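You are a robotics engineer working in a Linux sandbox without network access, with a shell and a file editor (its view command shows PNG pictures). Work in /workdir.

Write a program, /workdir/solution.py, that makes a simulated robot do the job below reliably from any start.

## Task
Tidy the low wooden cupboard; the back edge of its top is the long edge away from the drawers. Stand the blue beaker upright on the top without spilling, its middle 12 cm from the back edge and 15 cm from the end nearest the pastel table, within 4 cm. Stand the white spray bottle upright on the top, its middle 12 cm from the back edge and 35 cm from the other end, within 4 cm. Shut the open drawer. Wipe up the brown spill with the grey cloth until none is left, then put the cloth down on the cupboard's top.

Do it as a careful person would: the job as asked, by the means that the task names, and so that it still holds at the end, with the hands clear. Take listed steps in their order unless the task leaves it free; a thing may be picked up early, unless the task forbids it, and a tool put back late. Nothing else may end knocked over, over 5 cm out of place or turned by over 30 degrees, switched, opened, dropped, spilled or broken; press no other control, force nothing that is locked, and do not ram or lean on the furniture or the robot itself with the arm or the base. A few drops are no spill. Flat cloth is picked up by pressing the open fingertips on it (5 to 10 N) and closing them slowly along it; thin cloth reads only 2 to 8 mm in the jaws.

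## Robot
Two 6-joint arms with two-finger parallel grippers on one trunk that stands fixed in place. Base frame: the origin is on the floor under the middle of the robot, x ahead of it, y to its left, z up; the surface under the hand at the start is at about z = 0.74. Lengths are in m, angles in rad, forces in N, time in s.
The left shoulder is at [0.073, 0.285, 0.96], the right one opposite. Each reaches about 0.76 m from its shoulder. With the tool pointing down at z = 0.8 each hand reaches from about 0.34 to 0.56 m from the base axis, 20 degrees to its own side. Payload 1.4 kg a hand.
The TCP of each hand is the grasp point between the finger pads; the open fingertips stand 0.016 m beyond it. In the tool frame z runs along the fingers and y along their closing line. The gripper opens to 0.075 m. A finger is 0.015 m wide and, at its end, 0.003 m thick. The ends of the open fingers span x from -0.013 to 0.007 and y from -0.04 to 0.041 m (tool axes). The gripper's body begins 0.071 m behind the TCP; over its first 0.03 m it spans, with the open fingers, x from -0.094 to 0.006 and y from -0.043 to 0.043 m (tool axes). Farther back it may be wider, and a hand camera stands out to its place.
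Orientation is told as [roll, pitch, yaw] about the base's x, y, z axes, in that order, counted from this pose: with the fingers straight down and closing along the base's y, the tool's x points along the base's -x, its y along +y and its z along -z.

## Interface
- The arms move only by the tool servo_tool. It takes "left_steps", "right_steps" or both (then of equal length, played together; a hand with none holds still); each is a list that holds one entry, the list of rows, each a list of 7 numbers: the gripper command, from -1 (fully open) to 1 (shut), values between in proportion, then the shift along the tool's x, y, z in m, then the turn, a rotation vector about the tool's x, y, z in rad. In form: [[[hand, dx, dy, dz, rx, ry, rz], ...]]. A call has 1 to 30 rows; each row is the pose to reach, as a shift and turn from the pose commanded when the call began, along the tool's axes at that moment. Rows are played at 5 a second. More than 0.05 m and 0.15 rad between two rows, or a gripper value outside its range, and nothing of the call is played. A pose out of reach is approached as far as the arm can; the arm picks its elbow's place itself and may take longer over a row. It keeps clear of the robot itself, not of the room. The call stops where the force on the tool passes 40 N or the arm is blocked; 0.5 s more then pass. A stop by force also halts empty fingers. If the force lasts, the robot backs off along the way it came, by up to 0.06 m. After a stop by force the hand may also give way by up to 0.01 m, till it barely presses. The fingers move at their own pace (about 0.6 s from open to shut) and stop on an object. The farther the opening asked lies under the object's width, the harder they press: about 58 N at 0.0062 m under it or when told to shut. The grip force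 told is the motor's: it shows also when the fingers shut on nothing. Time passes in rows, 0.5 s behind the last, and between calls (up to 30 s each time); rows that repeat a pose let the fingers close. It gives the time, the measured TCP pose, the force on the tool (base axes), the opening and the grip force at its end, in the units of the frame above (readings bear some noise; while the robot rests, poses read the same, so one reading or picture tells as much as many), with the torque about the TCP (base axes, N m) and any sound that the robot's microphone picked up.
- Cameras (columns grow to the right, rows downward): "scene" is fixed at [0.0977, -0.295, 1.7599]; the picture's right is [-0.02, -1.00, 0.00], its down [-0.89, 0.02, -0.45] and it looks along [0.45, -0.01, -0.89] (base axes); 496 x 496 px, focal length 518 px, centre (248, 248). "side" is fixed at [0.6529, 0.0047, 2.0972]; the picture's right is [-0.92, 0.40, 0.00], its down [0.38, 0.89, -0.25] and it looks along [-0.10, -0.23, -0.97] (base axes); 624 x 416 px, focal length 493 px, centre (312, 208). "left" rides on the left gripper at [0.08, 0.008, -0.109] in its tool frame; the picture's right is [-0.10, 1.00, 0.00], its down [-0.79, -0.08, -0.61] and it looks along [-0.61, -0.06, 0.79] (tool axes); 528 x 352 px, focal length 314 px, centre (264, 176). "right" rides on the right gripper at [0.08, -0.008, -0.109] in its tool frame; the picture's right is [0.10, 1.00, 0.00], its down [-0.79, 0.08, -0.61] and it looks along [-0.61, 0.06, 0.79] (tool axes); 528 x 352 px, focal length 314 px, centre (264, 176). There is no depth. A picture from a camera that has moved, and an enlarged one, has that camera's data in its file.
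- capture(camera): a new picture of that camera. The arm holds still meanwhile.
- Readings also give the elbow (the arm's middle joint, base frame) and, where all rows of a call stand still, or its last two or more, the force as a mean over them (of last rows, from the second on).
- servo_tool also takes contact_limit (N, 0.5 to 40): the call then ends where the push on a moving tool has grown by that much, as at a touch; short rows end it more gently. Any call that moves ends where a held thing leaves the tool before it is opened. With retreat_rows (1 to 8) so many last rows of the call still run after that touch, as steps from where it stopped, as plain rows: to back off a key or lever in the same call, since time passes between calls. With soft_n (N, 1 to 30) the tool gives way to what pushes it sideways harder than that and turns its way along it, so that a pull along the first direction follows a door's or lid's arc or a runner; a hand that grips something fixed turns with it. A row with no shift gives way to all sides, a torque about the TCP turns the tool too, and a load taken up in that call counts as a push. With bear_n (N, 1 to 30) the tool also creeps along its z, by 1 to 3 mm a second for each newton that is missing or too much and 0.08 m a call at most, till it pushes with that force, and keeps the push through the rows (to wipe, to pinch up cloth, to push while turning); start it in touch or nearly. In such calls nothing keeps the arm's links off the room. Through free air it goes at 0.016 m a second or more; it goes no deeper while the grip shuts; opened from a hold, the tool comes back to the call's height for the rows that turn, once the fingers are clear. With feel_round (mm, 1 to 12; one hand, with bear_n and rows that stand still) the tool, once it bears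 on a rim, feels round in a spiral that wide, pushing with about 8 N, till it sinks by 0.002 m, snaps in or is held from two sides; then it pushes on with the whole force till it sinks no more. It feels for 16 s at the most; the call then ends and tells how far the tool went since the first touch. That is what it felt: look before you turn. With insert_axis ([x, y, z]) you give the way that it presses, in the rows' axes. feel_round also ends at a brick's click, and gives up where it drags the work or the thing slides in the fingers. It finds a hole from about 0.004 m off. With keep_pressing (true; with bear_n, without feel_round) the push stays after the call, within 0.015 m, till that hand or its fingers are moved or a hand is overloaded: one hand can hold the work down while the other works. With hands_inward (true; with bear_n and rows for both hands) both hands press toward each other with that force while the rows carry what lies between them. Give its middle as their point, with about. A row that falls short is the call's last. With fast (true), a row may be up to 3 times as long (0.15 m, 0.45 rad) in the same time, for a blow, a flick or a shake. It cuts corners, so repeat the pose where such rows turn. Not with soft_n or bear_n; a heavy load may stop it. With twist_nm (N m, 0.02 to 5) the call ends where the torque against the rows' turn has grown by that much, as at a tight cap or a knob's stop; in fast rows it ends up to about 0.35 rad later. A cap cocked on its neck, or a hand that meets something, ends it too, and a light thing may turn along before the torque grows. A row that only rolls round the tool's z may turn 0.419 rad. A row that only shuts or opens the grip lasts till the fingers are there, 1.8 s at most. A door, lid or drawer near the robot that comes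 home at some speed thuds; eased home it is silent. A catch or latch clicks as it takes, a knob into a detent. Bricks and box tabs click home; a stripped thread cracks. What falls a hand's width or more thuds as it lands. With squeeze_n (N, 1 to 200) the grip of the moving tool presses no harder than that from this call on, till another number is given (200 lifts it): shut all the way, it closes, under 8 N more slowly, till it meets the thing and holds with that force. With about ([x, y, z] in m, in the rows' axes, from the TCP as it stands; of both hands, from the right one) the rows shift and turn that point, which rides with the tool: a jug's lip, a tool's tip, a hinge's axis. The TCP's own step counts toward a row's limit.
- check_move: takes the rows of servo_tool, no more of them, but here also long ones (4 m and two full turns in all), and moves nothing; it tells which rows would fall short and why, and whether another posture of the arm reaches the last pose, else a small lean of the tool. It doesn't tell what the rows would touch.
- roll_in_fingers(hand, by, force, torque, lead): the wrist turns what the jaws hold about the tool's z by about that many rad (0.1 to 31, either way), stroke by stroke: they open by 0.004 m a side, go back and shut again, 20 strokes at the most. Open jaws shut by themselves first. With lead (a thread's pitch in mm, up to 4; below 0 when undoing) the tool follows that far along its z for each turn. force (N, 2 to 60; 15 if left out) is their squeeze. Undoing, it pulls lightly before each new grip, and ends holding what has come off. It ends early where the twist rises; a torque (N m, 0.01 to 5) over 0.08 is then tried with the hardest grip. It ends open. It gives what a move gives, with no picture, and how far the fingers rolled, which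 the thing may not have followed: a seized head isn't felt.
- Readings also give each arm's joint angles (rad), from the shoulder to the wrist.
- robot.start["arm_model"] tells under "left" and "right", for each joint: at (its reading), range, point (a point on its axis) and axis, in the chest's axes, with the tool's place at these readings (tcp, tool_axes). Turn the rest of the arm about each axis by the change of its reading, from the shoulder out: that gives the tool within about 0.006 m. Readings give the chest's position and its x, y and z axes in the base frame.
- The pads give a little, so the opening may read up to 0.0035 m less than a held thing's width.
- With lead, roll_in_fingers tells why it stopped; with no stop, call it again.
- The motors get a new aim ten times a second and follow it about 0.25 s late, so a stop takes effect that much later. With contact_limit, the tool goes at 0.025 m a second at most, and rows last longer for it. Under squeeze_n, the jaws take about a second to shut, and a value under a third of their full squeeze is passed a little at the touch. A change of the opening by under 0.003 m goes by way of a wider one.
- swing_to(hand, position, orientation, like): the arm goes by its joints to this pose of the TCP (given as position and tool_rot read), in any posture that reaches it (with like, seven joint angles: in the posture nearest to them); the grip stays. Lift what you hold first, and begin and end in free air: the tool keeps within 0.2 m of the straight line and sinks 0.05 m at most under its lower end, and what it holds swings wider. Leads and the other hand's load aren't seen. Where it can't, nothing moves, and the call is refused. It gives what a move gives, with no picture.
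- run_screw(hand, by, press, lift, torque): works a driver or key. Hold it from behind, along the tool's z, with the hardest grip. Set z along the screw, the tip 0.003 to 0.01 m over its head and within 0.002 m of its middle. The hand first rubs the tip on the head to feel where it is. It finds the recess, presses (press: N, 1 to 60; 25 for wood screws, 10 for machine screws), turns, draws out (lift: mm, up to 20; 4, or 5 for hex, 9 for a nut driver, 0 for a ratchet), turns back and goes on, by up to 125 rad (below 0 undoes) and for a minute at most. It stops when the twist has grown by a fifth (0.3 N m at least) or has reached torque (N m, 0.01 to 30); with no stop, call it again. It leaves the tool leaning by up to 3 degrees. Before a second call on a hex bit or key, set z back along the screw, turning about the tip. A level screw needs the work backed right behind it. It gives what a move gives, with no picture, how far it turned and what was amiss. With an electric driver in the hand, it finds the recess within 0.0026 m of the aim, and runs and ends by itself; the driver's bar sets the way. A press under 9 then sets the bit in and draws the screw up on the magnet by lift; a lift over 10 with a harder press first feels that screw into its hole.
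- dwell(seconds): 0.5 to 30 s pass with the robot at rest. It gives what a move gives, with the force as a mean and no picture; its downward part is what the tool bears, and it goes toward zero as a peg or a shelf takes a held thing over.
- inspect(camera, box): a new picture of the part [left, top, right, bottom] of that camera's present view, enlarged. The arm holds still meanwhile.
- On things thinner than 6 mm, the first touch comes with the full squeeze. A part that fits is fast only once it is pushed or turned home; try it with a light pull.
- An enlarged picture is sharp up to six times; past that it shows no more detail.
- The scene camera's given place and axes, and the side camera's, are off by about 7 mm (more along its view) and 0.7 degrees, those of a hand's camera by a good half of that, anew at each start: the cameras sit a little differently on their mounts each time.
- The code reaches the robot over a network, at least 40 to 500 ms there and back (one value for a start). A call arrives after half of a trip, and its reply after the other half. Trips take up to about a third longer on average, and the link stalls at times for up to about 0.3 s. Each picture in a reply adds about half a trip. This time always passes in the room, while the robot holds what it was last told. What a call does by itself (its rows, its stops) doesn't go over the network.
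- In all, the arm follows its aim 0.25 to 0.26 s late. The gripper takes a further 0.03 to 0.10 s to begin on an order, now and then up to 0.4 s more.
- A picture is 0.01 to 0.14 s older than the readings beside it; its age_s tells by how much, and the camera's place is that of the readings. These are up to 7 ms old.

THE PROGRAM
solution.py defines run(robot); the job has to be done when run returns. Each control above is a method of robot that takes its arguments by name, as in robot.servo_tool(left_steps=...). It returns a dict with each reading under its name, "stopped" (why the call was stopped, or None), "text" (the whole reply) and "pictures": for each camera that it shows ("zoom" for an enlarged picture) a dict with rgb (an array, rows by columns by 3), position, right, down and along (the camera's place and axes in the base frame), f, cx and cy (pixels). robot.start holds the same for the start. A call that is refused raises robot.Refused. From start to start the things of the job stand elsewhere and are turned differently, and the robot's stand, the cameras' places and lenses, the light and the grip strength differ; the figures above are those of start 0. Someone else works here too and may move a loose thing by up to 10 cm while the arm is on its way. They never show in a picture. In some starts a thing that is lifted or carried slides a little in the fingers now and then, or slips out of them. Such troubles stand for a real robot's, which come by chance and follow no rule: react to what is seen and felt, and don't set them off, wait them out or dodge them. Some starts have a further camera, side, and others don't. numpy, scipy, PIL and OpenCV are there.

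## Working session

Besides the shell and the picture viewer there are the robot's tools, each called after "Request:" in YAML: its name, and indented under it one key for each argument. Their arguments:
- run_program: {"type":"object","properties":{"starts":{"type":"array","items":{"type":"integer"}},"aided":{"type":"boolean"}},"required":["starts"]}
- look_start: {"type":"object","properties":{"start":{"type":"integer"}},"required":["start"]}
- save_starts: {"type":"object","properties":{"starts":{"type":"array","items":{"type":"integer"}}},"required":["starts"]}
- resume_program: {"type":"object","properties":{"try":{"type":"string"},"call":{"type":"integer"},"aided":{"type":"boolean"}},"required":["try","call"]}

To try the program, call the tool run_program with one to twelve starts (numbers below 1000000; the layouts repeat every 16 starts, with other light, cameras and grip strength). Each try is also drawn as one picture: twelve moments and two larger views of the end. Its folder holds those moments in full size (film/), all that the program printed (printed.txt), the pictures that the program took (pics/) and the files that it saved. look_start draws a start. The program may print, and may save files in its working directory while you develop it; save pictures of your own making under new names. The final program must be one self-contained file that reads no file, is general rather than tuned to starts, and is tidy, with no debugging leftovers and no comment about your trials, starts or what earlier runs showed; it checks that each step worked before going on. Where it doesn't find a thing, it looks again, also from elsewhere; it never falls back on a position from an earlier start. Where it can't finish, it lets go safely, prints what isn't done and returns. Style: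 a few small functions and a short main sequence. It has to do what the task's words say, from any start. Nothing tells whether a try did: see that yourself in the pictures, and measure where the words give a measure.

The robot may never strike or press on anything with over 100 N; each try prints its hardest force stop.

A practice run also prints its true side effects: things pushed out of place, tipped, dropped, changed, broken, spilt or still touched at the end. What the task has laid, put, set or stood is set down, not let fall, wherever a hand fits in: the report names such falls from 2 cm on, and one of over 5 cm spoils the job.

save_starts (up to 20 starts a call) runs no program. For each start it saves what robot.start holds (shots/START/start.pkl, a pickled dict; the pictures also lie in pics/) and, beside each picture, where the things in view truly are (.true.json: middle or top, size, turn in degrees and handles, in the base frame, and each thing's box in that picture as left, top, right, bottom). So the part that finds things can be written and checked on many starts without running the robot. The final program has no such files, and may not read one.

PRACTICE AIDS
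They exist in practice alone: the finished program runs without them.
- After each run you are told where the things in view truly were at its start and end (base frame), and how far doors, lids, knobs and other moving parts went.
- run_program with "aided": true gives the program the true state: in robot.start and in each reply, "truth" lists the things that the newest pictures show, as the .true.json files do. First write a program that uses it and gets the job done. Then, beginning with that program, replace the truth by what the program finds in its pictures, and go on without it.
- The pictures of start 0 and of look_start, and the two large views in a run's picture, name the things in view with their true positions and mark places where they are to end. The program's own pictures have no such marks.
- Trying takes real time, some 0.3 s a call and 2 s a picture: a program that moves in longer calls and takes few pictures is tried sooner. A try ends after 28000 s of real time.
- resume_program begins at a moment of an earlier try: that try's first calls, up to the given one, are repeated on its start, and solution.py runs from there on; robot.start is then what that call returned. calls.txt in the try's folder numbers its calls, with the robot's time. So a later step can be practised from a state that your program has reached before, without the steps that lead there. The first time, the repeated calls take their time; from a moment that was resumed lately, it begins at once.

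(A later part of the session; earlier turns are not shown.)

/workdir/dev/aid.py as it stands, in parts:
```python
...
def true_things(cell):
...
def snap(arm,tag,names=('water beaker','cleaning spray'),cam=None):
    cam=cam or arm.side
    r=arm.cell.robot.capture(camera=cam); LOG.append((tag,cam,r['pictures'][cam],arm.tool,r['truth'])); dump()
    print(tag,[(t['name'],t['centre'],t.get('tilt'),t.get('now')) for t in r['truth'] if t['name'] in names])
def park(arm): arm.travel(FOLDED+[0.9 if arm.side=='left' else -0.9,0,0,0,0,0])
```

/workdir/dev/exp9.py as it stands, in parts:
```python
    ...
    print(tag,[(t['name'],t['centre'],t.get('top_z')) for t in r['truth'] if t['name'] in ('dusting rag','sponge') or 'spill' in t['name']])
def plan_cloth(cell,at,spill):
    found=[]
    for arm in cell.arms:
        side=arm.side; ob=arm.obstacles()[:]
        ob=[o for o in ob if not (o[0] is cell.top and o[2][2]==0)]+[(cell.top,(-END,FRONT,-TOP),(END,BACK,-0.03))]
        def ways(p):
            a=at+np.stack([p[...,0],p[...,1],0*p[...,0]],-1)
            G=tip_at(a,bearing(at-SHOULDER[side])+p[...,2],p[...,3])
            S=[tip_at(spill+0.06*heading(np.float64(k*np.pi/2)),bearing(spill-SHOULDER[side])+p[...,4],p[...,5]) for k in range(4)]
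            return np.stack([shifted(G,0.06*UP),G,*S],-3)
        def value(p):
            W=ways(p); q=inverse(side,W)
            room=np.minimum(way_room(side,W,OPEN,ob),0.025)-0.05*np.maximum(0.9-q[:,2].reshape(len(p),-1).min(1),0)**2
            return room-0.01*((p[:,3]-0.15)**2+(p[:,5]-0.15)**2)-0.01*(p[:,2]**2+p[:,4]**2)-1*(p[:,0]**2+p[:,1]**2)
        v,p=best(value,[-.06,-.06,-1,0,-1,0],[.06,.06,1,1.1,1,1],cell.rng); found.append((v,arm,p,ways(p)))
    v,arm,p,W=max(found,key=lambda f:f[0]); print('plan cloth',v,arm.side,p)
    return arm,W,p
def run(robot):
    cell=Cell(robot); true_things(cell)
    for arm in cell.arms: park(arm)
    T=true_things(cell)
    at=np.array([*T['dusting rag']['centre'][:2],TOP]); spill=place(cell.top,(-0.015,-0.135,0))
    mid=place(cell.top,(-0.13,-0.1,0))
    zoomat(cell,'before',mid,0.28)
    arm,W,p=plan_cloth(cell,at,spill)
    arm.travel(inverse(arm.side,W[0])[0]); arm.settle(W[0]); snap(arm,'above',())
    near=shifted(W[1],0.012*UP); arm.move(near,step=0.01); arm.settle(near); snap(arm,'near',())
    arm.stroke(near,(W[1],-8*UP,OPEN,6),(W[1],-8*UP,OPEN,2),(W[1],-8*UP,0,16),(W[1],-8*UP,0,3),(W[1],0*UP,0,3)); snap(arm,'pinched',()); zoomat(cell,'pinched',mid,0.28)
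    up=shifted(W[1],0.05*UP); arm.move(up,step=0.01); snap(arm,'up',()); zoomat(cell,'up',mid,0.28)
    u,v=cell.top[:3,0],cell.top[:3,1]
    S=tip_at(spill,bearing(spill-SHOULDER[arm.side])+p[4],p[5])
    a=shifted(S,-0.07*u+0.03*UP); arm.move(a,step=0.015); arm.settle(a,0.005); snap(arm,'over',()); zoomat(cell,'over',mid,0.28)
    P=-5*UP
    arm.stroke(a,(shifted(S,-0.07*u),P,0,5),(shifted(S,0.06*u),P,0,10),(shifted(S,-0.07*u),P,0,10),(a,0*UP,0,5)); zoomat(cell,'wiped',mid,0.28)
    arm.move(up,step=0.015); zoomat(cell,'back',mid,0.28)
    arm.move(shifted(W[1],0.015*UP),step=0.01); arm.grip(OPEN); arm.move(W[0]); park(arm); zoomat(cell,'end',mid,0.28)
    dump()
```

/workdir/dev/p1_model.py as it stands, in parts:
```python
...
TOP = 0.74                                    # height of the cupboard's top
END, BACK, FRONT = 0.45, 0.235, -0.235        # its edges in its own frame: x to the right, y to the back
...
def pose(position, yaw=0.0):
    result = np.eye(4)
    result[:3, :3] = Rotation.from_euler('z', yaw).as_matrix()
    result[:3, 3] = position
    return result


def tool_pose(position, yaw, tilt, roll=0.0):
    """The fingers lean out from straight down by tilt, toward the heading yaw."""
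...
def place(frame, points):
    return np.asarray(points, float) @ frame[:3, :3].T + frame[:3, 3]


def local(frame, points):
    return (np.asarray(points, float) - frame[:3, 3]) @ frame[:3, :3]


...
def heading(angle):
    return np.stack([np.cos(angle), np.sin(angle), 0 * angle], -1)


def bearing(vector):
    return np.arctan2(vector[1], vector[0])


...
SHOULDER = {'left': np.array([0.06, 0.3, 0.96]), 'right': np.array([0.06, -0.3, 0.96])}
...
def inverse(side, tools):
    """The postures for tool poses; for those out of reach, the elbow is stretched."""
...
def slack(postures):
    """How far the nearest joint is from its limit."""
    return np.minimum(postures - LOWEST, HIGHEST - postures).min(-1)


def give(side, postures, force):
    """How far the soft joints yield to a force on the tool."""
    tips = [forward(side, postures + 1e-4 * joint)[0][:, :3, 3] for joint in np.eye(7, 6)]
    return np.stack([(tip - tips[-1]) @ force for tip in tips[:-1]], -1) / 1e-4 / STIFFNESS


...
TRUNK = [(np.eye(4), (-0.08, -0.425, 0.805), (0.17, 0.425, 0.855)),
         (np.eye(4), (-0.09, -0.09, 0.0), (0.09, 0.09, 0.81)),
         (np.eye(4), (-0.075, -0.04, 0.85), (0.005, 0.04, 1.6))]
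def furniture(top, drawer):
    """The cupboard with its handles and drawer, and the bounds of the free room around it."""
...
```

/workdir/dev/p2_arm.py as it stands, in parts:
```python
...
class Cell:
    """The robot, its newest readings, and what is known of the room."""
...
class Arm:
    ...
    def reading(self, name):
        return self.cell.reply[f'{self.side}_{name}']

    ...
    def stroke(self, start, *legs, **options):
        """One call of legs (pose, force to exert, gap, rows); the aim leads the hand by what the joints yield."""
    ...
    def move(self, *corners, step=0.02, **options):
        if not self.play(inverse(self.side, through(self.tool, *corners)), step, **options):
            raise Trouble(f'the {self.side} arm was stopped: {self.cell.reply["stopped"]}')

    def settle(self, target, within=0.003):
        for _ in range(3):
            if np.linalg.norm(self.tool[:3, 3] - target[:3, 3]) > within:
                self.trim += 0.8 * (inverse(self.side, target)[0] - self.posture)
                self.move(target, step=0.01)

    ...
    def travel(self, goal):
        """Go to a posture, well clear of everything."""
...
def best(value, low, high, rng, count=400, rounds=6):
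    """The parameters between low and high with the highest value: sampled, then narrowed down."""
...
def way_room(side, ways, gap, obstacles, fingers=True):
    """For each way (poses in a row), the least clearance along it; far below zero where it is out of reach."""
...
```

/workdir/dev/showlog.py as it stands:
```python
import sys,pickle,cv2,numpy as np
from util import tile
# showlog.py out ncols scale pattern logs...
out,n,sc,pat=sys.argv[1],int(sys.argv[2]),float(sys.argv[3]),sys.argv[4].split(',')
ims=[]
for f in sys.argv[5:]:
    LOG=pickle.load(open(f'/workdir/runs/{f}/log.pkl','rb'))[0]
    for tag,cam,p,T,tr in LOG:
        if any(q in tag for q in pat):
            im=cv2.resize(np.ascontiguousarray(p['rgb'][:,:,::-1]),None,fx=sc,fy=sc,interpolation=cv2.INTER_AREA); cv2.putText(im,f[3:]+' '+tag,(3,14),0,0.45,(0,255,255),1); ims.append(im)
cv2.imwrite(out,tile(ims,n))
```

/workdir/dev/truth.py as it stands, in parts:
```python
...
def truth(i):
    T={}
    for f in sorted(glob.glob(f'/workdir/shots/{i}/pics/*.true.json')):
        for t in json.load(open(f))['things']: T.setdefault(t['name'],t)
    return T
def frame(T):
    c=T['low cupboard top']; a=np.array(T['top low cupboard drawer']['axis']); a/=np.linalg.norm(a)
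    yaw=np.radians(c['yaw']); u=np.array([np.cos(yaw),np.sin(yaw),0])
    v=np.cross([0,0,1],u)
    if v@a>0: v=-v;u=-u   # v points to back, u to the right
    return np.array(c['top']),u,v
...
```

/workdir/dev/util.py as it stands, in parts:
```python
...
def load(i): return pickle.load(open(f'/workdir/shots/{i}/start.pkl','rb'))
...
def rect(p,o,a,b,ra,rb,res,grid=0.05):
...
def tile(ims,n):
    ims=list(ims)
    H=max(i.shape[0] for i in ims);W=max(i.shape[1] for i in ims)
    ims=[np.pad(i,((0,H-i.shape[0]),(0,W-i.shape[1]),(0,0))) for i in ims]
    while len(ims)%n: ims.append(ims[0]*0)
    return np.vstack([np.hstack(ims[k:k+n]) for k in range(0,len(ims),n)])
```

Request:
run_program:
  starts: [1,2,4]
  aided: true

```text
start 1: the program ran to its end; ended at 55 s after 30 calls; force stops 0; side effects: none; picture: runs/024_start1/film.png
truly, at the start (base frame, m): water beaker middle [0.697, 0.473, 0.805], turned 16.0 degrees; low cupboard top top [0.506, 0.435, 0.74], turned -45.0 degrees; cleaning spray middle [0.355, 0.828, 0.875], turned -115.0 degrees; top low cupboard drawer middle [0.371, 0.301, 0.355], slid to 0.1 (shut 0.0, open 0.365); dusting rag middle [0.243, 0.566, 0.743]; sponge middle [0.595, 0.241, 0.756]; left low cupboard door middle [0.181, 0.425, 0.61], turned to 0.0 degrees (shut 0.0, open 108.0); right low cupboard door middle [0.496, 0.11, 0.61], turned to 0.0 degrees (shut 0.0, open 108.0)
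truly, at the end (base frame, m): water beaker middle [0.697, 0.473, 0.805], turned 16.0 degrees; low cupboard top top [0.506, 0.435, 0.74], turned -45.0 degrees; cleaning spray middle [0.355, 0.828, 0.875], turned -115.0 degrees; top low cupboard drawer middle [0.371, 0.301, 0.355], slid to 0.1 (shut 0.0, open 0.365); dusting rag middle [0.273, 0.545, 0.752]; cleaning spray trigger middle [0.37, 0.862, 0.965], turned to -0.0 degrees (shut 0.0, open 20.0)
truly, parts that move: top low cupboard drawer slides from 0 (shut) to 365 (open) mm: 100 at the start, 100 to 100 on the way, 100 at the end; left low cupboard door turns from 0 (shut) to 108 (open) degrees: 0 at the start, 0 to 0 on the way, 0 at the end; right low cupboard door turns from 0 (shut) to 108 (open) degrees: 0 at the start, 0 to 0 on the way, 0 at the end; cleaning spray trigger turns from 0 (shut) to 20 (open) degrees: -0 at the start, -0 to -0 on the way, -0 at the end
[-5. -8. -8.  9.  4. -2.]   
    l 1 t 19.4 [0.244, 0.5678, 0.7681] err [-1.  0. -1.] F [0.4, -0.2, 1.4] gap 0.0749 q [ 0.97  0.51  2.08  0.38  0.   -0.01] lag [-6. -7. -3.  5.  5. -2.]   
near []
    l 30 t 27.2 [0.241, 0.5696, 0.7635] err [-4.  2.  7.] F [0.3, 2.8, 0.8] gap 0.0168 q [ 0.97  0.52  2.08  0.37  0.02 -0.  ] lag [ -4. -27. -10.  34.  24.  -0.]  stopped in row 21 (left hand): the held thing left the tool; the commanded pose is now the measured one ['stopped in row 21 (left hand): the held thing left the tool; the commanded pose is now the measured one']
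pinched []
pinched [('dusting rag', [0.245, 0.566, 0.747], 0.771)]
    l 4 t 29.1 [0.239, 0.5645, 0.7949] err [ -6.  -3. -12.] F [-0.2, -3.1, -3.0] gap 0.0058 q [ 0.97  0.44  2.05  0.51  0.01 -0.  ] lag [ 1. 21.  9. -9.  9. -0.]   
up []
up [('dusting rag', [0.245, 0.56, 0.758], 0.795)]
    l 18 t 33.8 [0.3449, 0.3964, 0.7827] err [-5.  2. -4.] F [-3.5, 0.3, 0.8] gap 0.0056 q [ 0.32  0.43  2.14  0.45 -0.03  0.17] lag [ 10.  -8.  16. -13.  -1. -22.]   
    l 1 t 34.8 [0.3475, 0.3933, 0.7846] err [-2. -1. -2.] F [-0.5, 1.1, 0.2] gap 0.0056 q [ 0.3   0.43  2.13  0.46 -0.03  0.18] lag [  7. -10.  24. -19.  -2. -27.]   
over []
over [('dusting rag', [0.341, 0.417, 0.755], 0.786), ('sponge', [0.595, 0.241, 0.756], 0.772)]
    l 30 t 42.0 [0.3491, 0.3892, 0.7809] err [-1. -5. -6.] F [0.3, -1.1, -2.7] gap 0.0056 q [ 0.29  0.45  2.11  0.47 -0.04  0.19] lag [ -2.  15.   8.  -9. -15. -15.]   
wiped [('dusting rag', [0.358, 0.4, 0.752], 0.785), ('sponge', [0.595, 0.241, 0.756], 0.772)]
    l 18 t 46.5 [0.2475, 0.5647, 0.8042] err [ 3. -3. -3.] F [-2.7, -3.5, -0.2] gap 0.0056 q [ 0.96  0.42  2.04  0.51 -0.01  0.04] lag [ -5.  -2.  18. -18. -10.  23.]   
back [('dusting rag', [0.268, 0.548, 0.761], 0.804)]
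    l 4 t 48.2 [0.2495, 0.5687, 0.7739] err [5. 1. 2.] F [0.6, -0.7, 3.5] gap 0.0056 q [ 0.96  0.5   2.07  0.4  -0.01  0.04] lag [ -4.  -7.  -0.  -2. -10.  25.]   
    l 1 t 49.9 [0.2494, 0.5686, 0.7735] err [5. 1. 2.] F [1.1, -1.6, 2.1] gap 0.0751 q [ 0.96  0.5   2.07  0.4  -0.01  0.02] lag [ -2.  -7.  -0.  -4. -12.  11.]   
    l 3 t 51.1 [0.2451, 0.5651, 0.8087] err [ 0. -3. -8.] F [2.0, 1.3, -2.2] gap 0.0751 q [ 0.96  0.42  2.02  0.55 -0.01  0.02] lag [  3.  16.  14. -18. -12.  11.]   
    l 12 t 54.3 [0.2169, 0.5018, 1.1487] err [-1.  3.  1.] F [2.4, -0.8, 0.4] gap 0.0751 q [ 0.92 -0.75  2.    0.73 -0.02  0.01] lag [ 20.  -2.   5. -17. -18.   9.]   
end [('dusting rag', [0.273, 0.545, 0.752], 0.787)]

start 2: the program ran to its end; ended at 65 s after 32 calls; force stops 0; side effects: none; picture: runs/024_start2/film.png
truly, at the start (base frame, m): water beaker middle [0.509, -0.489, 0.805], turned -16.0 degrees; low cupboard top top [0.576, -0.293, 0.74], turned -135.0 degrees; cleaning spray middle [0.794, -0.265, 0.875], turned -9.0 degrees; top low cupboard drawer middle [0.442, -0.159, 0.355], slid to 0.1 (shut 0.0, open 0.365); dusting rag middle [0.708, -0.031, 0.743]; lid middle [0.006, -0.701, 0.877], turned -135.0 degrees; sponge middle [0.342, -0.465, 0.756]; spare rice jar middle [0.006, -0.701, 0.807], turned -135.0 degrees; white dish middle [-0.156, -0.693, 0.747], turned -135.0 degrees
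truly, at the end (base frame, m): water beaker middle [0.509, -0.489, 0.805], turned -16.0 degrees; low cupboard top top [0.576, -0.293, 0.74], turned -135.0 degrees; cleaning spray middle [0.794, -0.265, 0.875], turned -9.0 degrees; top low cupboard drawer middle [0.442, -0.159, 0.355], slid to 0.1 (shut 0.0, open 0.365); dusting rag middle [0.69, -0.062, 0.752]; lid middle [0.006, -0.701, 0.877], turned -135.0 degrees; sponge middle [0.342, -0.465, 0.756]
truly, parts that move: top low cupboard drawer slides from 0 (shut) to 365 (open) mm: 100 at the start, 100 to 100 on the way, 100 at the end; left low cupboard door turns from 0 (shut) to 108 (open) degrees: 0 at the start, 0 to 0 on the way, 0 at the end; cleaning spray trigger turns from 0 (shut) to 20 (open) degrees: -0 at the start, -0 to -0 on the way, -0 at the end; right low cupboard door turns from 0 (shut) to 108 (open) degrees: 0 at the start, 0 to 0 on the way, 0 at the end
]   
near []
    r 30 t 35.3 [0.6807, -0.0455, 0.7645] err [10.  3.  9.] F [-0.1, 0.2, 2.4] gap 0.0063 q [ 0.39  1.28  0.88  0.07  0.   -0.01] lag [  0. -12.  -7. -35.  -1.  -0.]   
pinched []
pinched [('dusting rag', [0.711, -0.033, 0.746], 0.773)]
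    r 5 t 37.3 [0.6675, -0.0516, 0.784] err [ -4.  -3. -22.] F [-4.1, -1.8, -0.7] gap 0.0063 q [ 0.39  1.22  0.88  0.21  0.   -0.01] lag [-2. 17.  8. -7. -0. -0.]   
up []
up [('dusting rag', [0.698, -0.041, 0.75], 0.779)]
    r 14 t 41.2 [0.538, -0.1273, 0.7781] err [-1.  3. -9.] F [10.5, 3.4, -1.1] gap 0.0064 q [ 0.35  1.12  0.9   0.92 -0.    0.01] lag [  7.   2.   4.  -9.  10. -13.]   
    r 1 t 42.0 [0.5377, -0.1303, 0.7811] err [-1.  0. -6.] F [-1.2, 0.0, -0.8] gap 0.0064 q [ 0.34  1.12  0.89  0.94 -0.01  0.03] lag [  6.  16.  -4.  -5.  11. -12.]   
    r 1 t 42.9 [0.5353, -0.1313, 0.7813] err [-3. -1. -6.] F [1.1, 0.7, -2.4] gap 0.0064 q [ 0.34  1.12  0.89  0.95 -0.01  0.03] lag [  6.  27.  -8.   6.  11. -13.]   
    r 1 t 43.7 [0.5396, -0.1313, 0.7887] err [ 1. -1.  2.] F [4.3, 1.6, -0.2] gap 0.0064 q [ 0.34  1.09  0.91  0.93 -0.01  0.03] lag [  5.  15.   2.  -3.  10. -11.]   
over []
over [('dusting rag', [0.564, -0.116, 0.754], 0.797), ('sponge', [0.342, -0.465, 0.756], 0.772)]
    r 30 t 50.9 [0.5359, -0.1379, 0.7849] err [-3. -7. -2.] F [1.6, 0.0, -2.7] gap 0.0064 q [ 0.33  1.09  0.93  0.94 -0.02  0.03] lag [ -4.  14.  21.  -2.   1. -14.]   
wiped [('dusting rag', [0.549, -0.138, 0.753], 0.799), ('sponge', [0.342, -0.465, 0.756], 0.772)]
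    r 14 t 54.5 [0.6725, -0.0561, 0.8196] err [ 1. -8. 14.] F [-13.0, -4.6, 0.9] gap 0.0064 q [ 0.38  1.14  0.9   0.23 -0.01  0.01] lag [ -2. -15.  20.   7.  -9.  13.]   
back [('dusting rag', [0.683, -0.06, 0.766], 0.813)]
    r 4 t 56.2 [0.6763, -0.0545, 0.7889] err [ 5. -6. 18.] F [-9.5, -3.6, 2.1] gap 0.0064 q [ 0.38  1.21  0.9   0.16 -0.01  0.01] lag [ -2. -11.   0.  14.  -9.   9.]   
    r 1 t 57.4 [0.6769, -0.0536, 0.7891] err [ 6. -5. 18.] F [-4.2, -2.6, 1.8] gap 0.0747 q [ 0.38  1.22  0.9   0.16 -0.01  0.01] lag [-2. -9. -4. 12. -7.  6.]   
    r 3 t 58.7 [0.6724, -0.0557, 0.8172] err [ 1. -7.  1.] F [5.1, 2.4, -3.1] gap 0.0747 q [ 0.38  1.16  0.88  0.25 -0.01  0.01] lag [-2. 12. 12. -3. -7.  6.]   
    r 28 t 65.0 [0.2167, -0.5003, 1.1508] err [-1. -2.  3.] F [2.5, 1.7, 2.9] gap 0.0747 q [-0.91 -0.75  1.99  0.75  0.01 -0.  ] lag [-13.   1.  -7.  -3.  11.  -2.]   
end [('dusting rag', [0.69, -0.062, 0.752], 0.782), ('sponge', [0.342, -0.465, 0.756], 0.772)]

start 4: the program ran to its end; ended at 63 s after 30 calls; force stops 0; side effects: none; picture: runs/024_start4/film.png
truly, at the start (base frame, m): water beaker middle [0.174, -0.652, 0.805], turned 43.0 degrees; low cupboard top top [0.3, -0.515, 0.74], turned -180.0 degrees; cleaning spray middle [0.544, -0.632, 0.875], turned -139.0 degrees; top low cupboard drawer middle [0.3, -0.325, 0.355], slid to 0.1 (shut 0.0, open 0.365); dusting rag middle [0.578, -0.422, 0.743]; sponge middle [0.017, -0.47, 0.756]
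truly, at the end (base frame, m): water beaker middle [0.174, -0.652, 0.805], turned 43.0 degrees; low cupboard top top [0.3, -0.515, 0.74], turned -180.0 degrees; cleaning spray middle [0.544, -0.632, 0.875], turned -139.0 degrees; top low cupboard drawer middle [0.3, -0.325, 0.355], slid to 0.1 (shut 0.0, open 0.365); dusting rag middle [0.57, -0.427, 0.755]; cleaning spray trigger middle [0.572, -0.608, 0.965], turned to -0.0 degrees (shut 0.0, open 20.0); sponge middle [0.017, -0.47, 0.756]
truly, parts that move: top low cupboard drawer slides from 0 (shut) to 365 (open) mm: 100 at the start, 100 to 100 on the way, 100 at the end; cleaning spray trigger turns from 0 (shut) to 20 (open) degrees: -0 at the start, -0 to -0 on the way, -0 at the end; left low cupboard door turns from 0 (shut) to 108 (open) degrees: 0 at the start, 0 to 0 on the way, 0 at the end; right low cupboard door turns from 0 (shut) to 108 (open) degrees: 0 at the start, 0 to 0 on the way, 0 at the end
2.]   
above []
    r 5 t 19.8 [0.5822, -0.4224, 0.7738] err [ 3. -1.  4.] F [0.8, -0.5, 1.7] gap 0.075 q [-0.23  1.08  1.    0.71  0.05 -0.16] lag [ -1. -14.  -6.   5.  -5.   2.]   
    r 1 t 20.7 [0.5788, -0.4216, 0.7671] err [-0.  0. -2.] F [-7.3, 1.5, 1.2] gap 0.075 q [-0.23  1.09  1.01  0.71  0.05 -0.16] lag [ -1.  -6. -10.   7.  -6.  -0.]   
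near []
    r 30 t 32.8 [0.5792, -0.4221, 0.7599] err [ 0. -0.  2.] F [1.9, -0.1, 3.4] gap 0.0076 q [-0.23  1.1   1.02  0.68  0.05 -0.16] lag [ -1. -16.  -9.  13.  -6.  -1.]   
pinched []
pinched [('dusting rag', [0.579, -0.424, 0.747], 0.777)]
    r 5 t 35.0 [0.5718, -0.4213, 0.7874] err [ -7.   0. -20.] F [-4.1, 1.8, -3.1] gap 0.0072 q [-0.24  1.06  0.98  0.8   0.05 -0.16] lag [ -4.  15.  17. -13.  -6.  -1.]   
up []
up [('dusting rag', [0.574, -0.423, 0.755], 0.787)]
    r 20 t 40.3 [0.3869, -0.3746, 0.7778] err [-2.  3. -8.] F [6.5, -1.4, -2.2] gap 0.0072 q [-0.3   0.63  1.85  0.68  0.    0.64] lag [  6.  13.  -6.  -2.  -1. -20.]   
    r 1 t 41.2 [0.3888, -0.3767, 0.7837] err [-0.  1. -2.] F [3.8, -0.2, -2.3] gap 0.0072 q [-0.31  0.61  1.85  0.68  0.    0.66] lag [  6.  14.  -2.  -6.   2. -20.]   
over []
over [('dusting rag', [0.408, -0.389, 0.756], 0.789), ('sponge', [0.017, -0.47, 0.756], 0.772)]
    r 30 t 48.6 [0.3832, -0.3783, 0.7829] err [-6. -1. -3.] F [-0.8, 0.6, -2.3] gap 0.0072 q [-0.32  0.61  1.86  0.69 -0.    0.67] lag [-2. 11.  6.  1. -5. -8.]   
wiped [('dusting rag', [0.382, -0.386, 0.755], 0.786), ('sponge', [0.017, -0.47, 0.756], 0.772)]
    r 20 t 53.5 [0.5765, -0.426, 0.812] err [-2. -4.  5.] F [-8.8, 2.0, 0.2] gap 0.0071 q [-0.24  1.02  0.97  0.81  0.04 -0.13] lag [ -4. -10.  10.  -4. -15.  17.]   
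back [('dusting rag', [0.568, -0.427, 0.765], 0.815)]
    r 4 t 55.3 [0.5806, -0.4272, 0.7842] err [ 2. -6. 12.] F [-3.3, 0.3, 1.1] gap 0.0071 q [-0.24  1.06  1.    0.73  0.04 -0.13] lag [ -4. -11. -15.  13. -15.  17.]   
    r 1 t 56.5 [0.58, -0.4258, 0.7794] err [ 1. -4.  7.] F [-2.1, 0.3, 0.7] gap 0.0752 q [-0.24  1.07  1.    0.72  0.05 -0.14] lag [ -4.  -2. -12.   8.  -6.   8.]   
    r 3 t 57.8 [0.5743, -0.4242, 0.8085] err [-5. -3. -9.] F [5.2, -2.0, -2.6] gap 0.0752 q [-0.24  1.04  0.94  0.85  0.05 -0.14] lag [-2. 25. -5.  3. -6.  6.]   
    r 22 t 63.0 [0.2202, -0.4968, 1.1494] err [2. 2. 2.] F [1.0, 0.6, 0.3] gap 0.0752 q [-0.89 -0.75  1.99  0.75  0.   -0.  ] lag [10.  3. -9.  4.  4. -5.]   
end [('dusting rag', [0.57, -0.427, 0.755], 0.795), ('sponge', [0.017, -0.47, 0.756], 0.772)]
```

```bash
cd /workdir/dev; python - <<'E'
import pickle,cv2,numpy as np
from util import tile
ims=[]
for f in ('024_start1','024_start2','024_start4'):
    for tag,cam,p,T,tr in pickle.load(open(f'/workdir/runs/{f}/log.pkl','rb'))[0]:
        if cam=='zoom' and tag!='before':
            im=cv2.resize(np.ascontiguousarray(p['rgb'][:,:,::-1]),(320,320),interpolation=cv2.INTER_AREA); cv2.putText(im,f[3:]+' '+tag,(3,14),0,0.45,(0,255,255),1); ims.append(im)
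print(p['rgb'].shape)
cv2.imwrite('v.png',tile(ims,6))
E
python showlog.py v2.png 5 0.7 'above,near,pinched,up,over' 024_start1 024_start2 024_start4 >/dev/null
```

```text
(496, 496, 3)
```

View /workdir/dev/v.png

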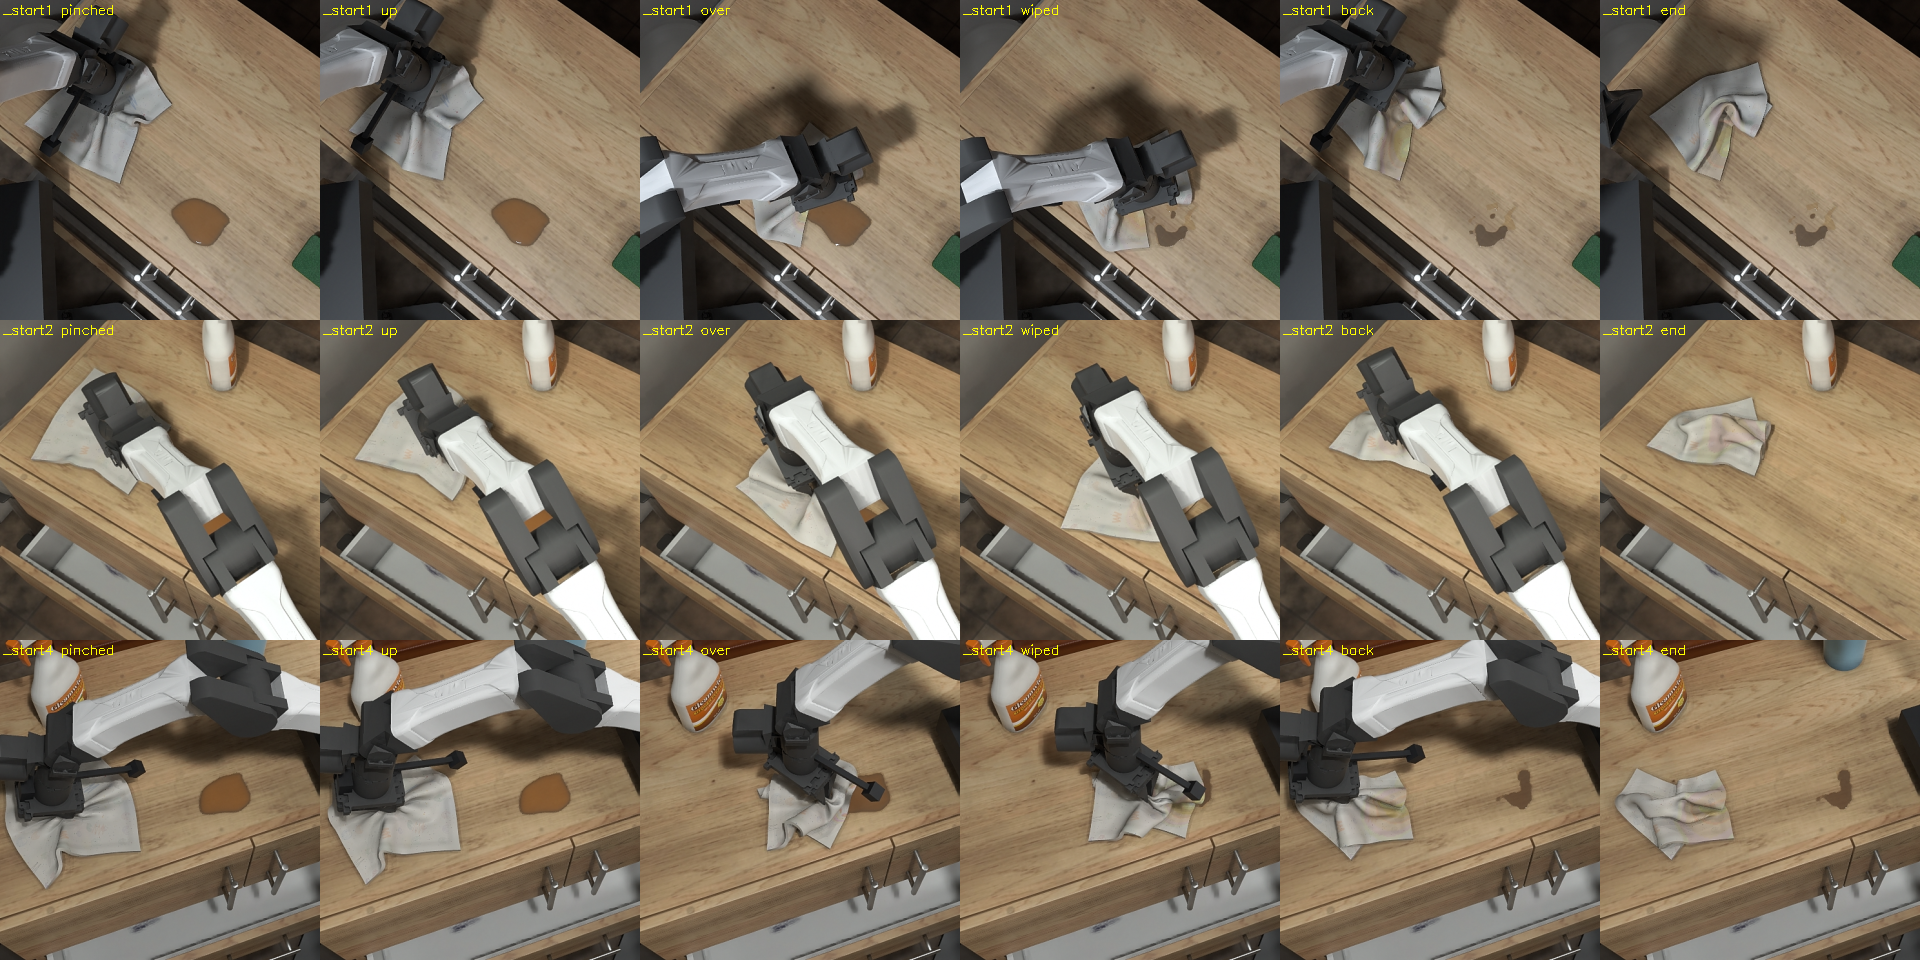

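```bash
cd /workdir/dev; python - <<'E'
import pickle,cv2,numpy as np
from util import *
ims=[]
for i in (1,2,4):
    o,u,v=frame(truth(i))
    for tag,cam,p,T,tr in pickle.load(open(f'/workdir/runs/024_start{i}/log.pkl','rb'))[0]:
        if cam=='zoom' and tag in('before','end'):
            ims.append(rect(p,o,u,v,(-0.2,0.12),(-0.26,0.0),0.0006,0))
cv2.imwrite('v.png',tile(ims[::2]+ims[1::2],3))
E
grep -v '^   ' ../runs/024_start1/printed.txt | head -5;  grep -B2 -A3 'row 21' ../runs/024_start1/printed.txt; cat ../runs/024_start1/calls.txt | cut -c1-150 | head -40
```

```text
before [('dusting rag', [0.243, 0.566, 0.743], 0.745)]
plan cloth 0.024984823064197866 left [-0.0005 -0.0018  0.0054  0.1689 -0.0184  0.1286]
above []
near []
pinched []
    l 1 t 19.4 [0.244, 0.5678, 0.7681] err [-1.  0. -1.] F [0.4, -0.2, 1.4] gap 0.0749 q [ 0.97  0.51  2.08  0.38  0.   -0.01] lag [-6. -7. -3.  5.  5. -2.]   
near []
    l 30 t 27.2 [0.241, 0.5696, 0.7635] err [-4.  2.  7.] F [0.3, 2.8, 0.8] gap 0.0168 q [ 0.97  0.52  2.08  0.37  0.02 -0.  ] lag [ -4. -27. -10.  34.  24.  -0.]  stopped in row 21 (left hand): the held thing left the tool; the commanded pose is now the measured one ['stopped in row 21 (left hand): the held thing left the tool; the commanded pose is now the measured one']
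pinched []
pinched [('dusting rag', [0.245, 0.566, 0.747], 0.771)]
    l 4 t 29.1 [0.239, 0.5645, 0.7949] err [ -6.  -3. -12.] F [-0.2, -3.1, -3.0] gap 0.0058 q [ 0.97  0.44  2.05  0.51  0.01 -0.  ] lag [ 1. 21.  9. -9.  9. -0.]   
1 0.1 s capture
2 3.9 s servo_tool
3 9.1 s servo_tool
4 9.2 s capture
5 9.5 s inspect
6 15.8 s servo_tool
7 16.6 s servo_tool
8 16.8 s capture
9 18.5 s servo_tool
10 19.4 s servo_tool
11 19.5 s capture
12 27.2 s servo_tool
13 27.4 s capture
14 27.6 s inspect
15 29.1 s servo_tool
16 29.3 s capture
17 29.5 s inspect
18 33.8 s servo_tool
19 34.8 s servo_tool
20 34.9 s capture
21 35.1 s inspect
22 42.0 s servo_tool
23 42.1 s inspect
24 46.5 s servo_tool
25 46.6 s inspect
26 48.2 s servo_tool
27 49.9 s servo_tool
28 51.1 s servo_tool
29 54.3 s servo_tool
30 54.4 s inspect
```

View /workdir/dev/v.png

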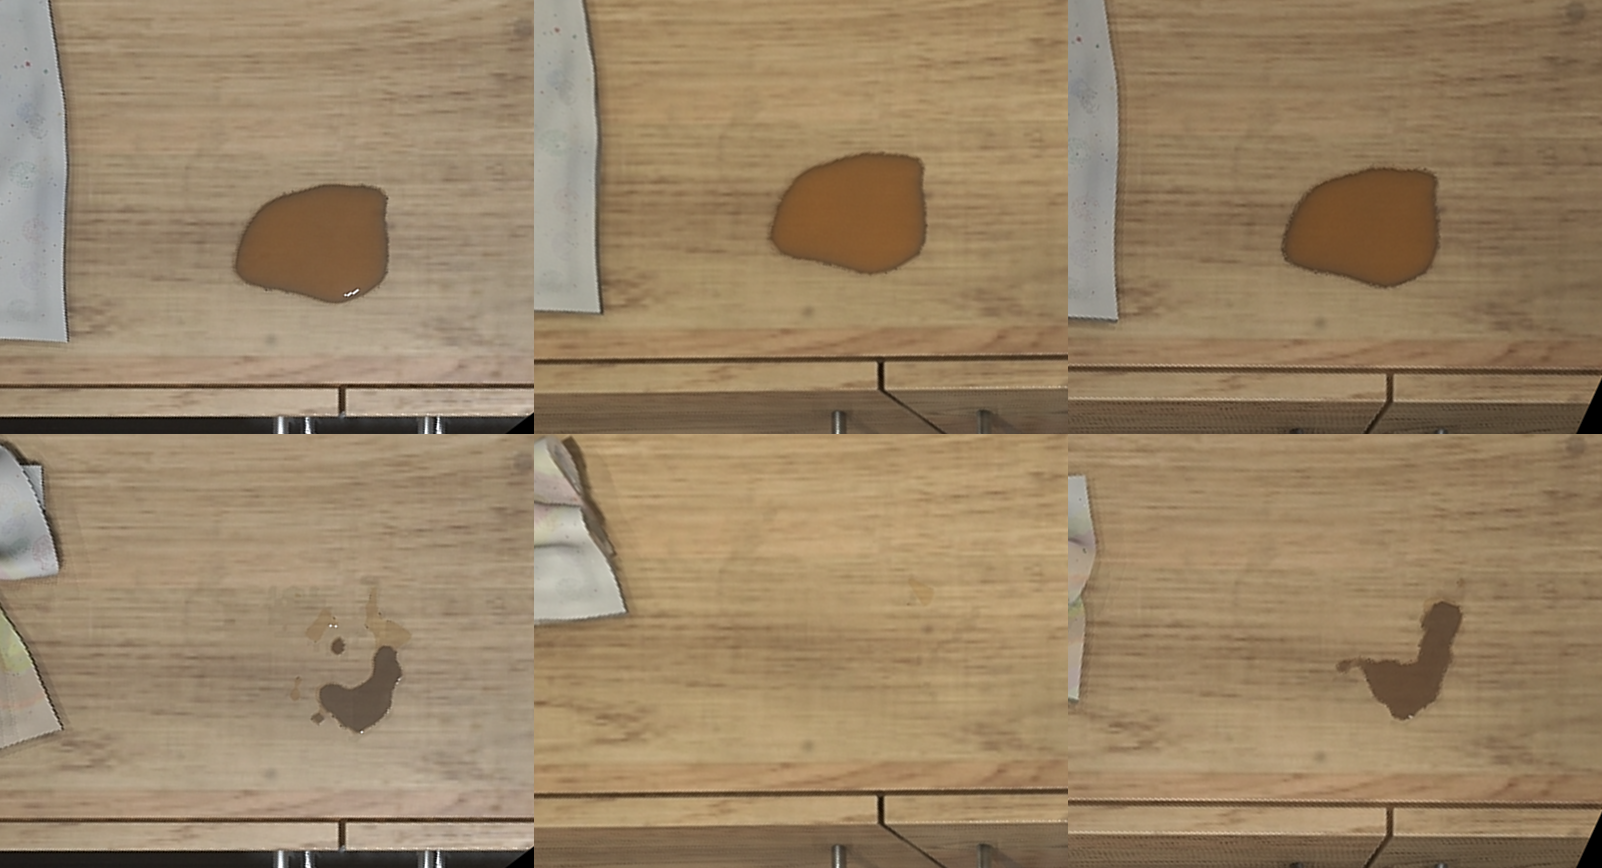

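```bash
cd /workdir/dev; cat > dr.py <<'E'
import sys,time
exec(open('p1_model.py').read()); exec(open('p2_arm.py').read()); exec(open('aid.py').read())
from truth import truth
def topof(i):
    c=truth(i)['low cupboard top']; yaw=np.radians(c['yaw']); o=np.array(c['top'])
    if heading(yaw+np.pi/2)@o<0: yaw+=np.pi
    return pose(o-0.008*heading(yaw+np.pi/2),yaw)
def plan(top,side,drawer,rng):
    inward=top[:3,1]; facing=bearing(inward)
    depths=np.array([drawer+0.04,drawer,drawer/2,0])
    def ways(p):
        W=[]
        for d in depths:
            t=1-d/depths[0]; a=(1-t)*p[...,2:5]+t*p[...,5:8]
            tip=place(top,np.stack([p[...,0],FRONT-d+0*p[...,0],p[...,1]-TOP],-1))
            T=tool_pose(tip,facing+a[...,0],a[...,1],a[...,2]); T[...,:3,3]-=0.016*T[...,:3,2]; W.append(T)
        return np.stack(W,-3)
    def value(p):
        W=ways(p)
        rooms=[way_room(side,W[:,k:k+1],0,TRUNK+furniture(top,min(d,drawer)),fingers=False) for k,d in enumerate(depths)]
        q=inverse(side,W).reshape(len(p),-1,6)
        head=(W[:,1:,:3,2]@inward).min(1)
        loaded=slack(q[:,-1]+give(side,q[:,-1],12*inward))
        return np.minimum(np.min(rooms,0),0.03)-0.1*np.maximum(0.8-q[...,2].min(1),0)**2-0.2*np.maximum(0.6-head,0)**2-0.01*((p[:,2:5]-p[:,5:8])**2).sum(1)-0.2*np.maximum(0.1-np.minimum(loaded,slack(q).min(1)),0)-0.15*(p[:,1]-0.44)
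    v,p=best(value,[-.36,0.42,-1.2,0.3,-2.5,-1.2,0.3,-2.5],[.36,0.46,1.2,1.5,2.5,1.2,1.5,2.5],rng,rounds=10)
    W=ways(p)
    return v,p,W
if __name__=='__main__':
  for i in (0,1,2,4,8,10):
    top=topof(i)
    for side in SHOULDER:
      for seed in (0,1):
        t=time.time(); v,p,W=plan(top,side,0.1,np.random.default_rng(seed)); q=inverse(side,W)
        if v>-0.5: print(i,side,round(v,4),p.round(2),'head',(W[1:,:3,2]@top[:3,1]).round(2),'room',np.round([way_room(side,W[None,k:k+1],0,TRUNK+furniture(top,d),fingers=False)[0] for k,d in enumerate((0.1,0.1,0.05,0))],3),q[1].round(2),q[-1].round(2),round(time.time()-t,1))
E
python dr.py
```

```text
0 left 0.0238 [-0.23  0.46 -0.06  0.91  1.07 -0.23  0.88  1.22] head [0.78 0.76 0.75] room [0.031 0.034 0.034 0.027] [-0.62  1.85  1.61 -1.19 -0.21  1.29] [-0.62  1.9   1.13 -0.73 -0.3   1.48] 1.6
0 left 0.0236 [-0.18  0.46  0.35  0.76 -1.1   0.27  0.87 -1.2 ] head [0.68 0.71 0.74] room [0.043 0.038 0.037 0.027] [-0.69  1.78  1.64 -1.06  0.17 -1.29] [-0.7   1.9   1.15 -0.77  0.14 -1.32] 1.6
0 right 0.0206 [-0.13  0.46  0.59  0.64 -0.44  0.44  0.95 -0.92] head [0.57 0.66 0.74] room [0.028 0.03  0.032 0.027] [ 0.98  1.7   1.36 -0.21 -0.68  0.54] [ 0.83  1.84  1.26 -0.46 -0.85  0.03] 1.5
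0 right 0.0132 [-0.12  0.44  0.42  0.52 -0.7   0.54  0.81 -0.95] head [0.51 0.57 0.62] room [0.016 0.016 0.018 0.016] [ 0.95  1.76  1.21 -0.02 -0.57  0.45] [ 0.78  1.83  1.33 -0.51 -0.67 -0.1 ] 1.6
1 left 0.0266 [ 0.15  0.46 -0.34  0.72  0.9  -0.33  0.98  0.99] head [0.67 0.73 0.79] room [0.03  0.036 0.037 0.03 ] [-0.92  1.73  1.34 -0.13  0.77 -0.35] [-0.72  1.84  1.34 -0.57  0.87  0.08] 1.6
1 left 0.0266 [ 0.13  0.45 -0.27  0.55  1.16 -0.3   0.97  1.16] head [0.6  0.7  0.79] room [0.039 0.031 0.033 0.031] [-0.89  1.73  1.36 -0.08  0.66 -0.19] [-0.72  1.87  1.34 -0.55  0.88  0.18] 1.6
1 right -0.0106 [ 0.24  0.46 -0.35  0.86  1.16 -0.34  0.79  1.17] head [0.7  0.69 0.67] room [0.037 0.038 0.032 0.013] [ 0.69  1.82  1.43 -0.93 -0.19  1.33] [ 0.71  2.    0.71 -0.34 -0.18  1.36] 1.4
1 right -0.0105 [ 0.24  0.46  0.31  0.72 -1.47  0.34  0.71 -1.51] head [0.63 0.62 0.62] room [0.045 0.039 0.035 0.013] [ 0.69  1.78  1.43 -0.74  0.27 -1.79] [ 0.71  2.    0.69 -0.22  0.27 -1.83] 1.4
2 left 0.0223 [-0.16  0.46 -0.3   0.89  0.89 -0.3   0.88  1.1 ] head [0.74 0.74 0.74] room [0.043 0.039 0.039 0.026] [-0.45  1.81  1.58 -1.03 -0.48  1.38] [-0.54  1.9   1.09 -0.65 -0.41  1.47] 1.6
2 left 0.0226 [-0.12  0.46  0.13  0.76 -1.22  0.28  0.86 -1.17] head [0.7  0.71 0.73] room [0.045 0.038 0.038 0.026] [-0.53  1.79  1.59 -1.03 -0.06 -1.15] [-0.62  1.9   1.12 -0.74  0.09 -1.24] 1.5
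2 right 0.0083 [ 0.15  0.46 -0.57  0.34 -1.99  0.04  0.75 -2.25] head [0.41 0.56 0.68] room [0.027 0.026 0.032 0.025] [ 0.98  1.67  1.55  0.19 -0.38  0.15] [ 0.9   1.8   1.65 -0.25 -0.75 -0.58] 1.6
2 right 0.0098 [ 0.12  0.44 -0.32  0.4  -1.72  0.26  0.75 -1.94] head [0.48 0.59 0.66] room [0.019 0.018 0.021 0.02 ] [ 1.02  1.73  1.47  0.14 -0.46  0.22] [ 0.89  1.85  1.66 -0.52 -0.74 -0.59] 1.6
4 left -0.0527 [ 0.2   0.46 -0.38  0.82  0.85 -0.31  0.76  0.95] head [0.67 0.66 0.66] room [-0.048 -0.045 -0.047 -0.048] [-1.42  1.75  1.51 -0.85 -0.35  1.24] [-1.48  1.91  0.87 -0.35 -0.27  1.25] 1.5
4 left -0.0533 [ 0.21  0.46 -0.32  0.83  0.61 -0.28  0.8   0.52] head [0.7  0.69 0.69] room [-0.047 -0.047 -0.049 -0.047] [-1.47  1.75  1.51 -0.9  -0.3   0.87] [-1.5   1.91  0.85 -0.39 -0.25  0.78] 1.6
4 right 0.0222 [-0.14  0.45  0.72  0.76 -0.53  0.51  1.   -0.77] head [0.58 0.66 0.73] room [0.037 0.026 0.028 0.026] [ 0.6   1.82  1.04  0.21 -0.82  0.88] [ 0.44  1.86  1.12  0.05 -0.99  0.67] 1.6
4 right 0.0182 [-0.13  0.44  0.64  0.68 -0.65  0.45  0.9  -0.8 ] head [0.56 0.64 0.71] room [0.031 0.02  0.023 0.02 ] [ 0.59  1.85  0.97  0.32 -0.74  0.88] [ 0.42  1.86  1.1   0.14 -0.9   0.73] 1.4
8 left -0.0088 [-0.15  0.46 -0.12  0.77  1.23 -0.37  0.77  1.18] head [0.68 0.67 0.65] room [0.044 0.039 0.035 0.015] [-0.73  1.78  1.43 -0.82 -0.18  1.4 ] [-0.69  2.    0.69 -0.26 -0.32  1.53] 1.2
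8 left -0.0107 [-0.14  0.46 -0.09  0.6  -1.36  0.28  0.77 -1.22] head [0.6  0.64 0.67] room [0.055 0.038 0.036 0.015] [-0.59  1.75  1.34 -0.59 -0.11 -1.17] [-0.69  2.    0.7  -0.32  0.13 -1.35] 1.3
8 right 0.0183 [-0.14  0.46  0.82  0.77 -0.76  0.5   0.92 -0.86] head [0.54 0.62 0.7 ] room [0.026 0.029 0.031 0.023] [ 0.87  1.79  1.21 -0.43 -0.62 -0.05] [ 0.69  1.9   1.   -0.4  -0.72 -0.13] 1.5
8 right 0.019 [ 0.18  0.46 -0.5   0.56 -1.31  0.09  0.92 -1.26] head [0.58 0.71 0.79] room [0.027 0.027 0.036 0.027] [ 0.86  1.69  1.86 -0.11 -0.6   0.78] [ 0.63  1.9   1.96 -1.03 -0.88 -0.09] 1.5
10 left -0.013 [-0.24  0.46 -0.75  0.98  1.02 -0.3   0.8   1.12] head [0.65 0.68 0.68] room [0.039 0.035 0.031 0.013] [-0.56  1.84  1.35 -0.77 -0.65  1.65] [-0.71  2.    0.71 -0.32 -0.27  1.39] 1.2
10 left -0.0132 [-0.23  0.46 -0.14  0.63 -1.54  0.31  0.7  -1.47] head [0.61 0.62 0.62] room [0.051 0.038 0.035 0.012] [-0.6   1.77  1.35 -0.62 -0.12 -1.36] [-0.72  2.    0.68 -0.22  0.15 -1.65] 1.3
10 right 0.0264 [-0.13  0.46  0.27  0.58 -1.29  0.26  0.93 -1.23] head [0.61 0.7  0.78] room [0.035 0.034 0.036 0.03 ] [ 0.9   1.73  1.34 -0.04 -0.67  0.11] [ 0.72  1.84  1.33 -0.43 -0.86 -0.17] 1.5
10 right 0.0266 [-0.11  0.45  0.13  0.54 -1.39  0.05  0.9  -1.49] head [0.59 0.69 0.78] room [0.037 0.032 0.035 0.03 ] [ 0.9   1.74  1.31  0.09 -0.64  0.16] [ 0.71  1.87  1.17 -0.05 -0.89 -0.11] 1.6
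```

```bash
cd /workdir/dev; python - <<'E'
s=open('dr.py').read()
plan=s[s.index('def plan('):s.index("if __name__")].replace('def plan(','def dplan(')
e9=open('exp9.py').read()
open('exp10.py','w').write(e9[:e9.index('def plan_cloth')]+plan+'''
def run(robot):
    cell=Cell(robot); true_things(cell)
    for arm in cell.arms: park(arm)
    true_things(cell); inward=cell.top[:3,1]
    (v,p,W),arm=max(((dplan(cell.top,a.side,0.1,cell.rng),a) for a in cell.arms),key=lambda f:f[0][0]); print('plan',arm.side,v,p)
    arm.gap=0
    arm.travel(inverse(arm.side,W[0])[0]); arm.settle(W[0]); D=('top low cupboard drawer',); snap(arm,'before',D,'scene')
    def where(): print('tip',local(cell.top,place(arm.tool,(0,0,0.016)))-[0,FRONT,-TOP], 'F',np.array(arm.reading('force'))@cell.top[:3,:3])
    where()
    arm.move(W[1],step=0.008); where(); snap(arm,'touch',D,'scene')
    arm.move(W[2],step=0.006); where(); snap(arm,'half',D,'scene')
    arm.move(W[3],step=0.005); where(); snap(arm,'home',D,'scene')
    for f in (5,10,15):
        ok=arm.stroke(W[3],(W[3],f*inward,0,10),(W[3],f*inward,0,3),(W[3],0*inward,0,3)); where(); snap(arm,'push',D,'scene')
    arm.move(W[2],W[1],W[0],step=0.02); park(arm); snap(arm,'after',D,'scene')
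''')
E
cat p1_model.py p2_arm.py aid.py exp10.py > ../solution.py; python fake.py 0 1 2 4 8 10
```

```text
0 3.8 s rows 152 plan left 0.023768173569839474 [-0.2324  0.4598 -0.0558  0.9058  1.0676 -0.2278  0.8756  1.2221]Traceback (most recent call last):
  File "/workdir/dev/fake.py", line 35, in <module>
    with contextlib.redirect_stdout(b): S.run(f)
                                        ~~~~~^^^
  File "/workdir/solution.py", line 438, in run
    ok=arm.stroke(W[3],(W[3],f*inward,0,10),(W[3],f*inward,0,3),(W[3],0*inward,0,3)); where(); snap(arm,'push',D,'scene')
  File "/workdir/solution.py", line 288, in stroke
    return self.send(np.array(rows), gaps, **options)
           ~~~~~~~~~^^^^^^^^^^^^^^^^^^^^^^^^^^^^^^^^^
  File "/workdir/solution.py", line 265, in send
    self.cell.reply = self.cell.robot.servo_tool(**{self.side + '_steps': [table.tolist()]}, **options)
                      ~~~~~~~~~~~~~~~~~~~~~~~~~~^^^^^^^^^^^^^^^^^^^^^^^^^^^^^^^^^^^^^^^^^^^^^^^^^^^^^^^
  File "/workdir/dev/fake.py", line 17, in servo_tool
    P=np.vstack([np.zeros(6),rows[:,1:]]); assert np.linalg.norm(np.diff(P[:,:3],axis=0),axis=1).max()<0.05
                                                  ^^^^^^^^^^^^^^^^^^^^^^^^^^^^^^^^^^^^^^^^^^^^^^^^^^^^^^^^^
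AssertionError
```

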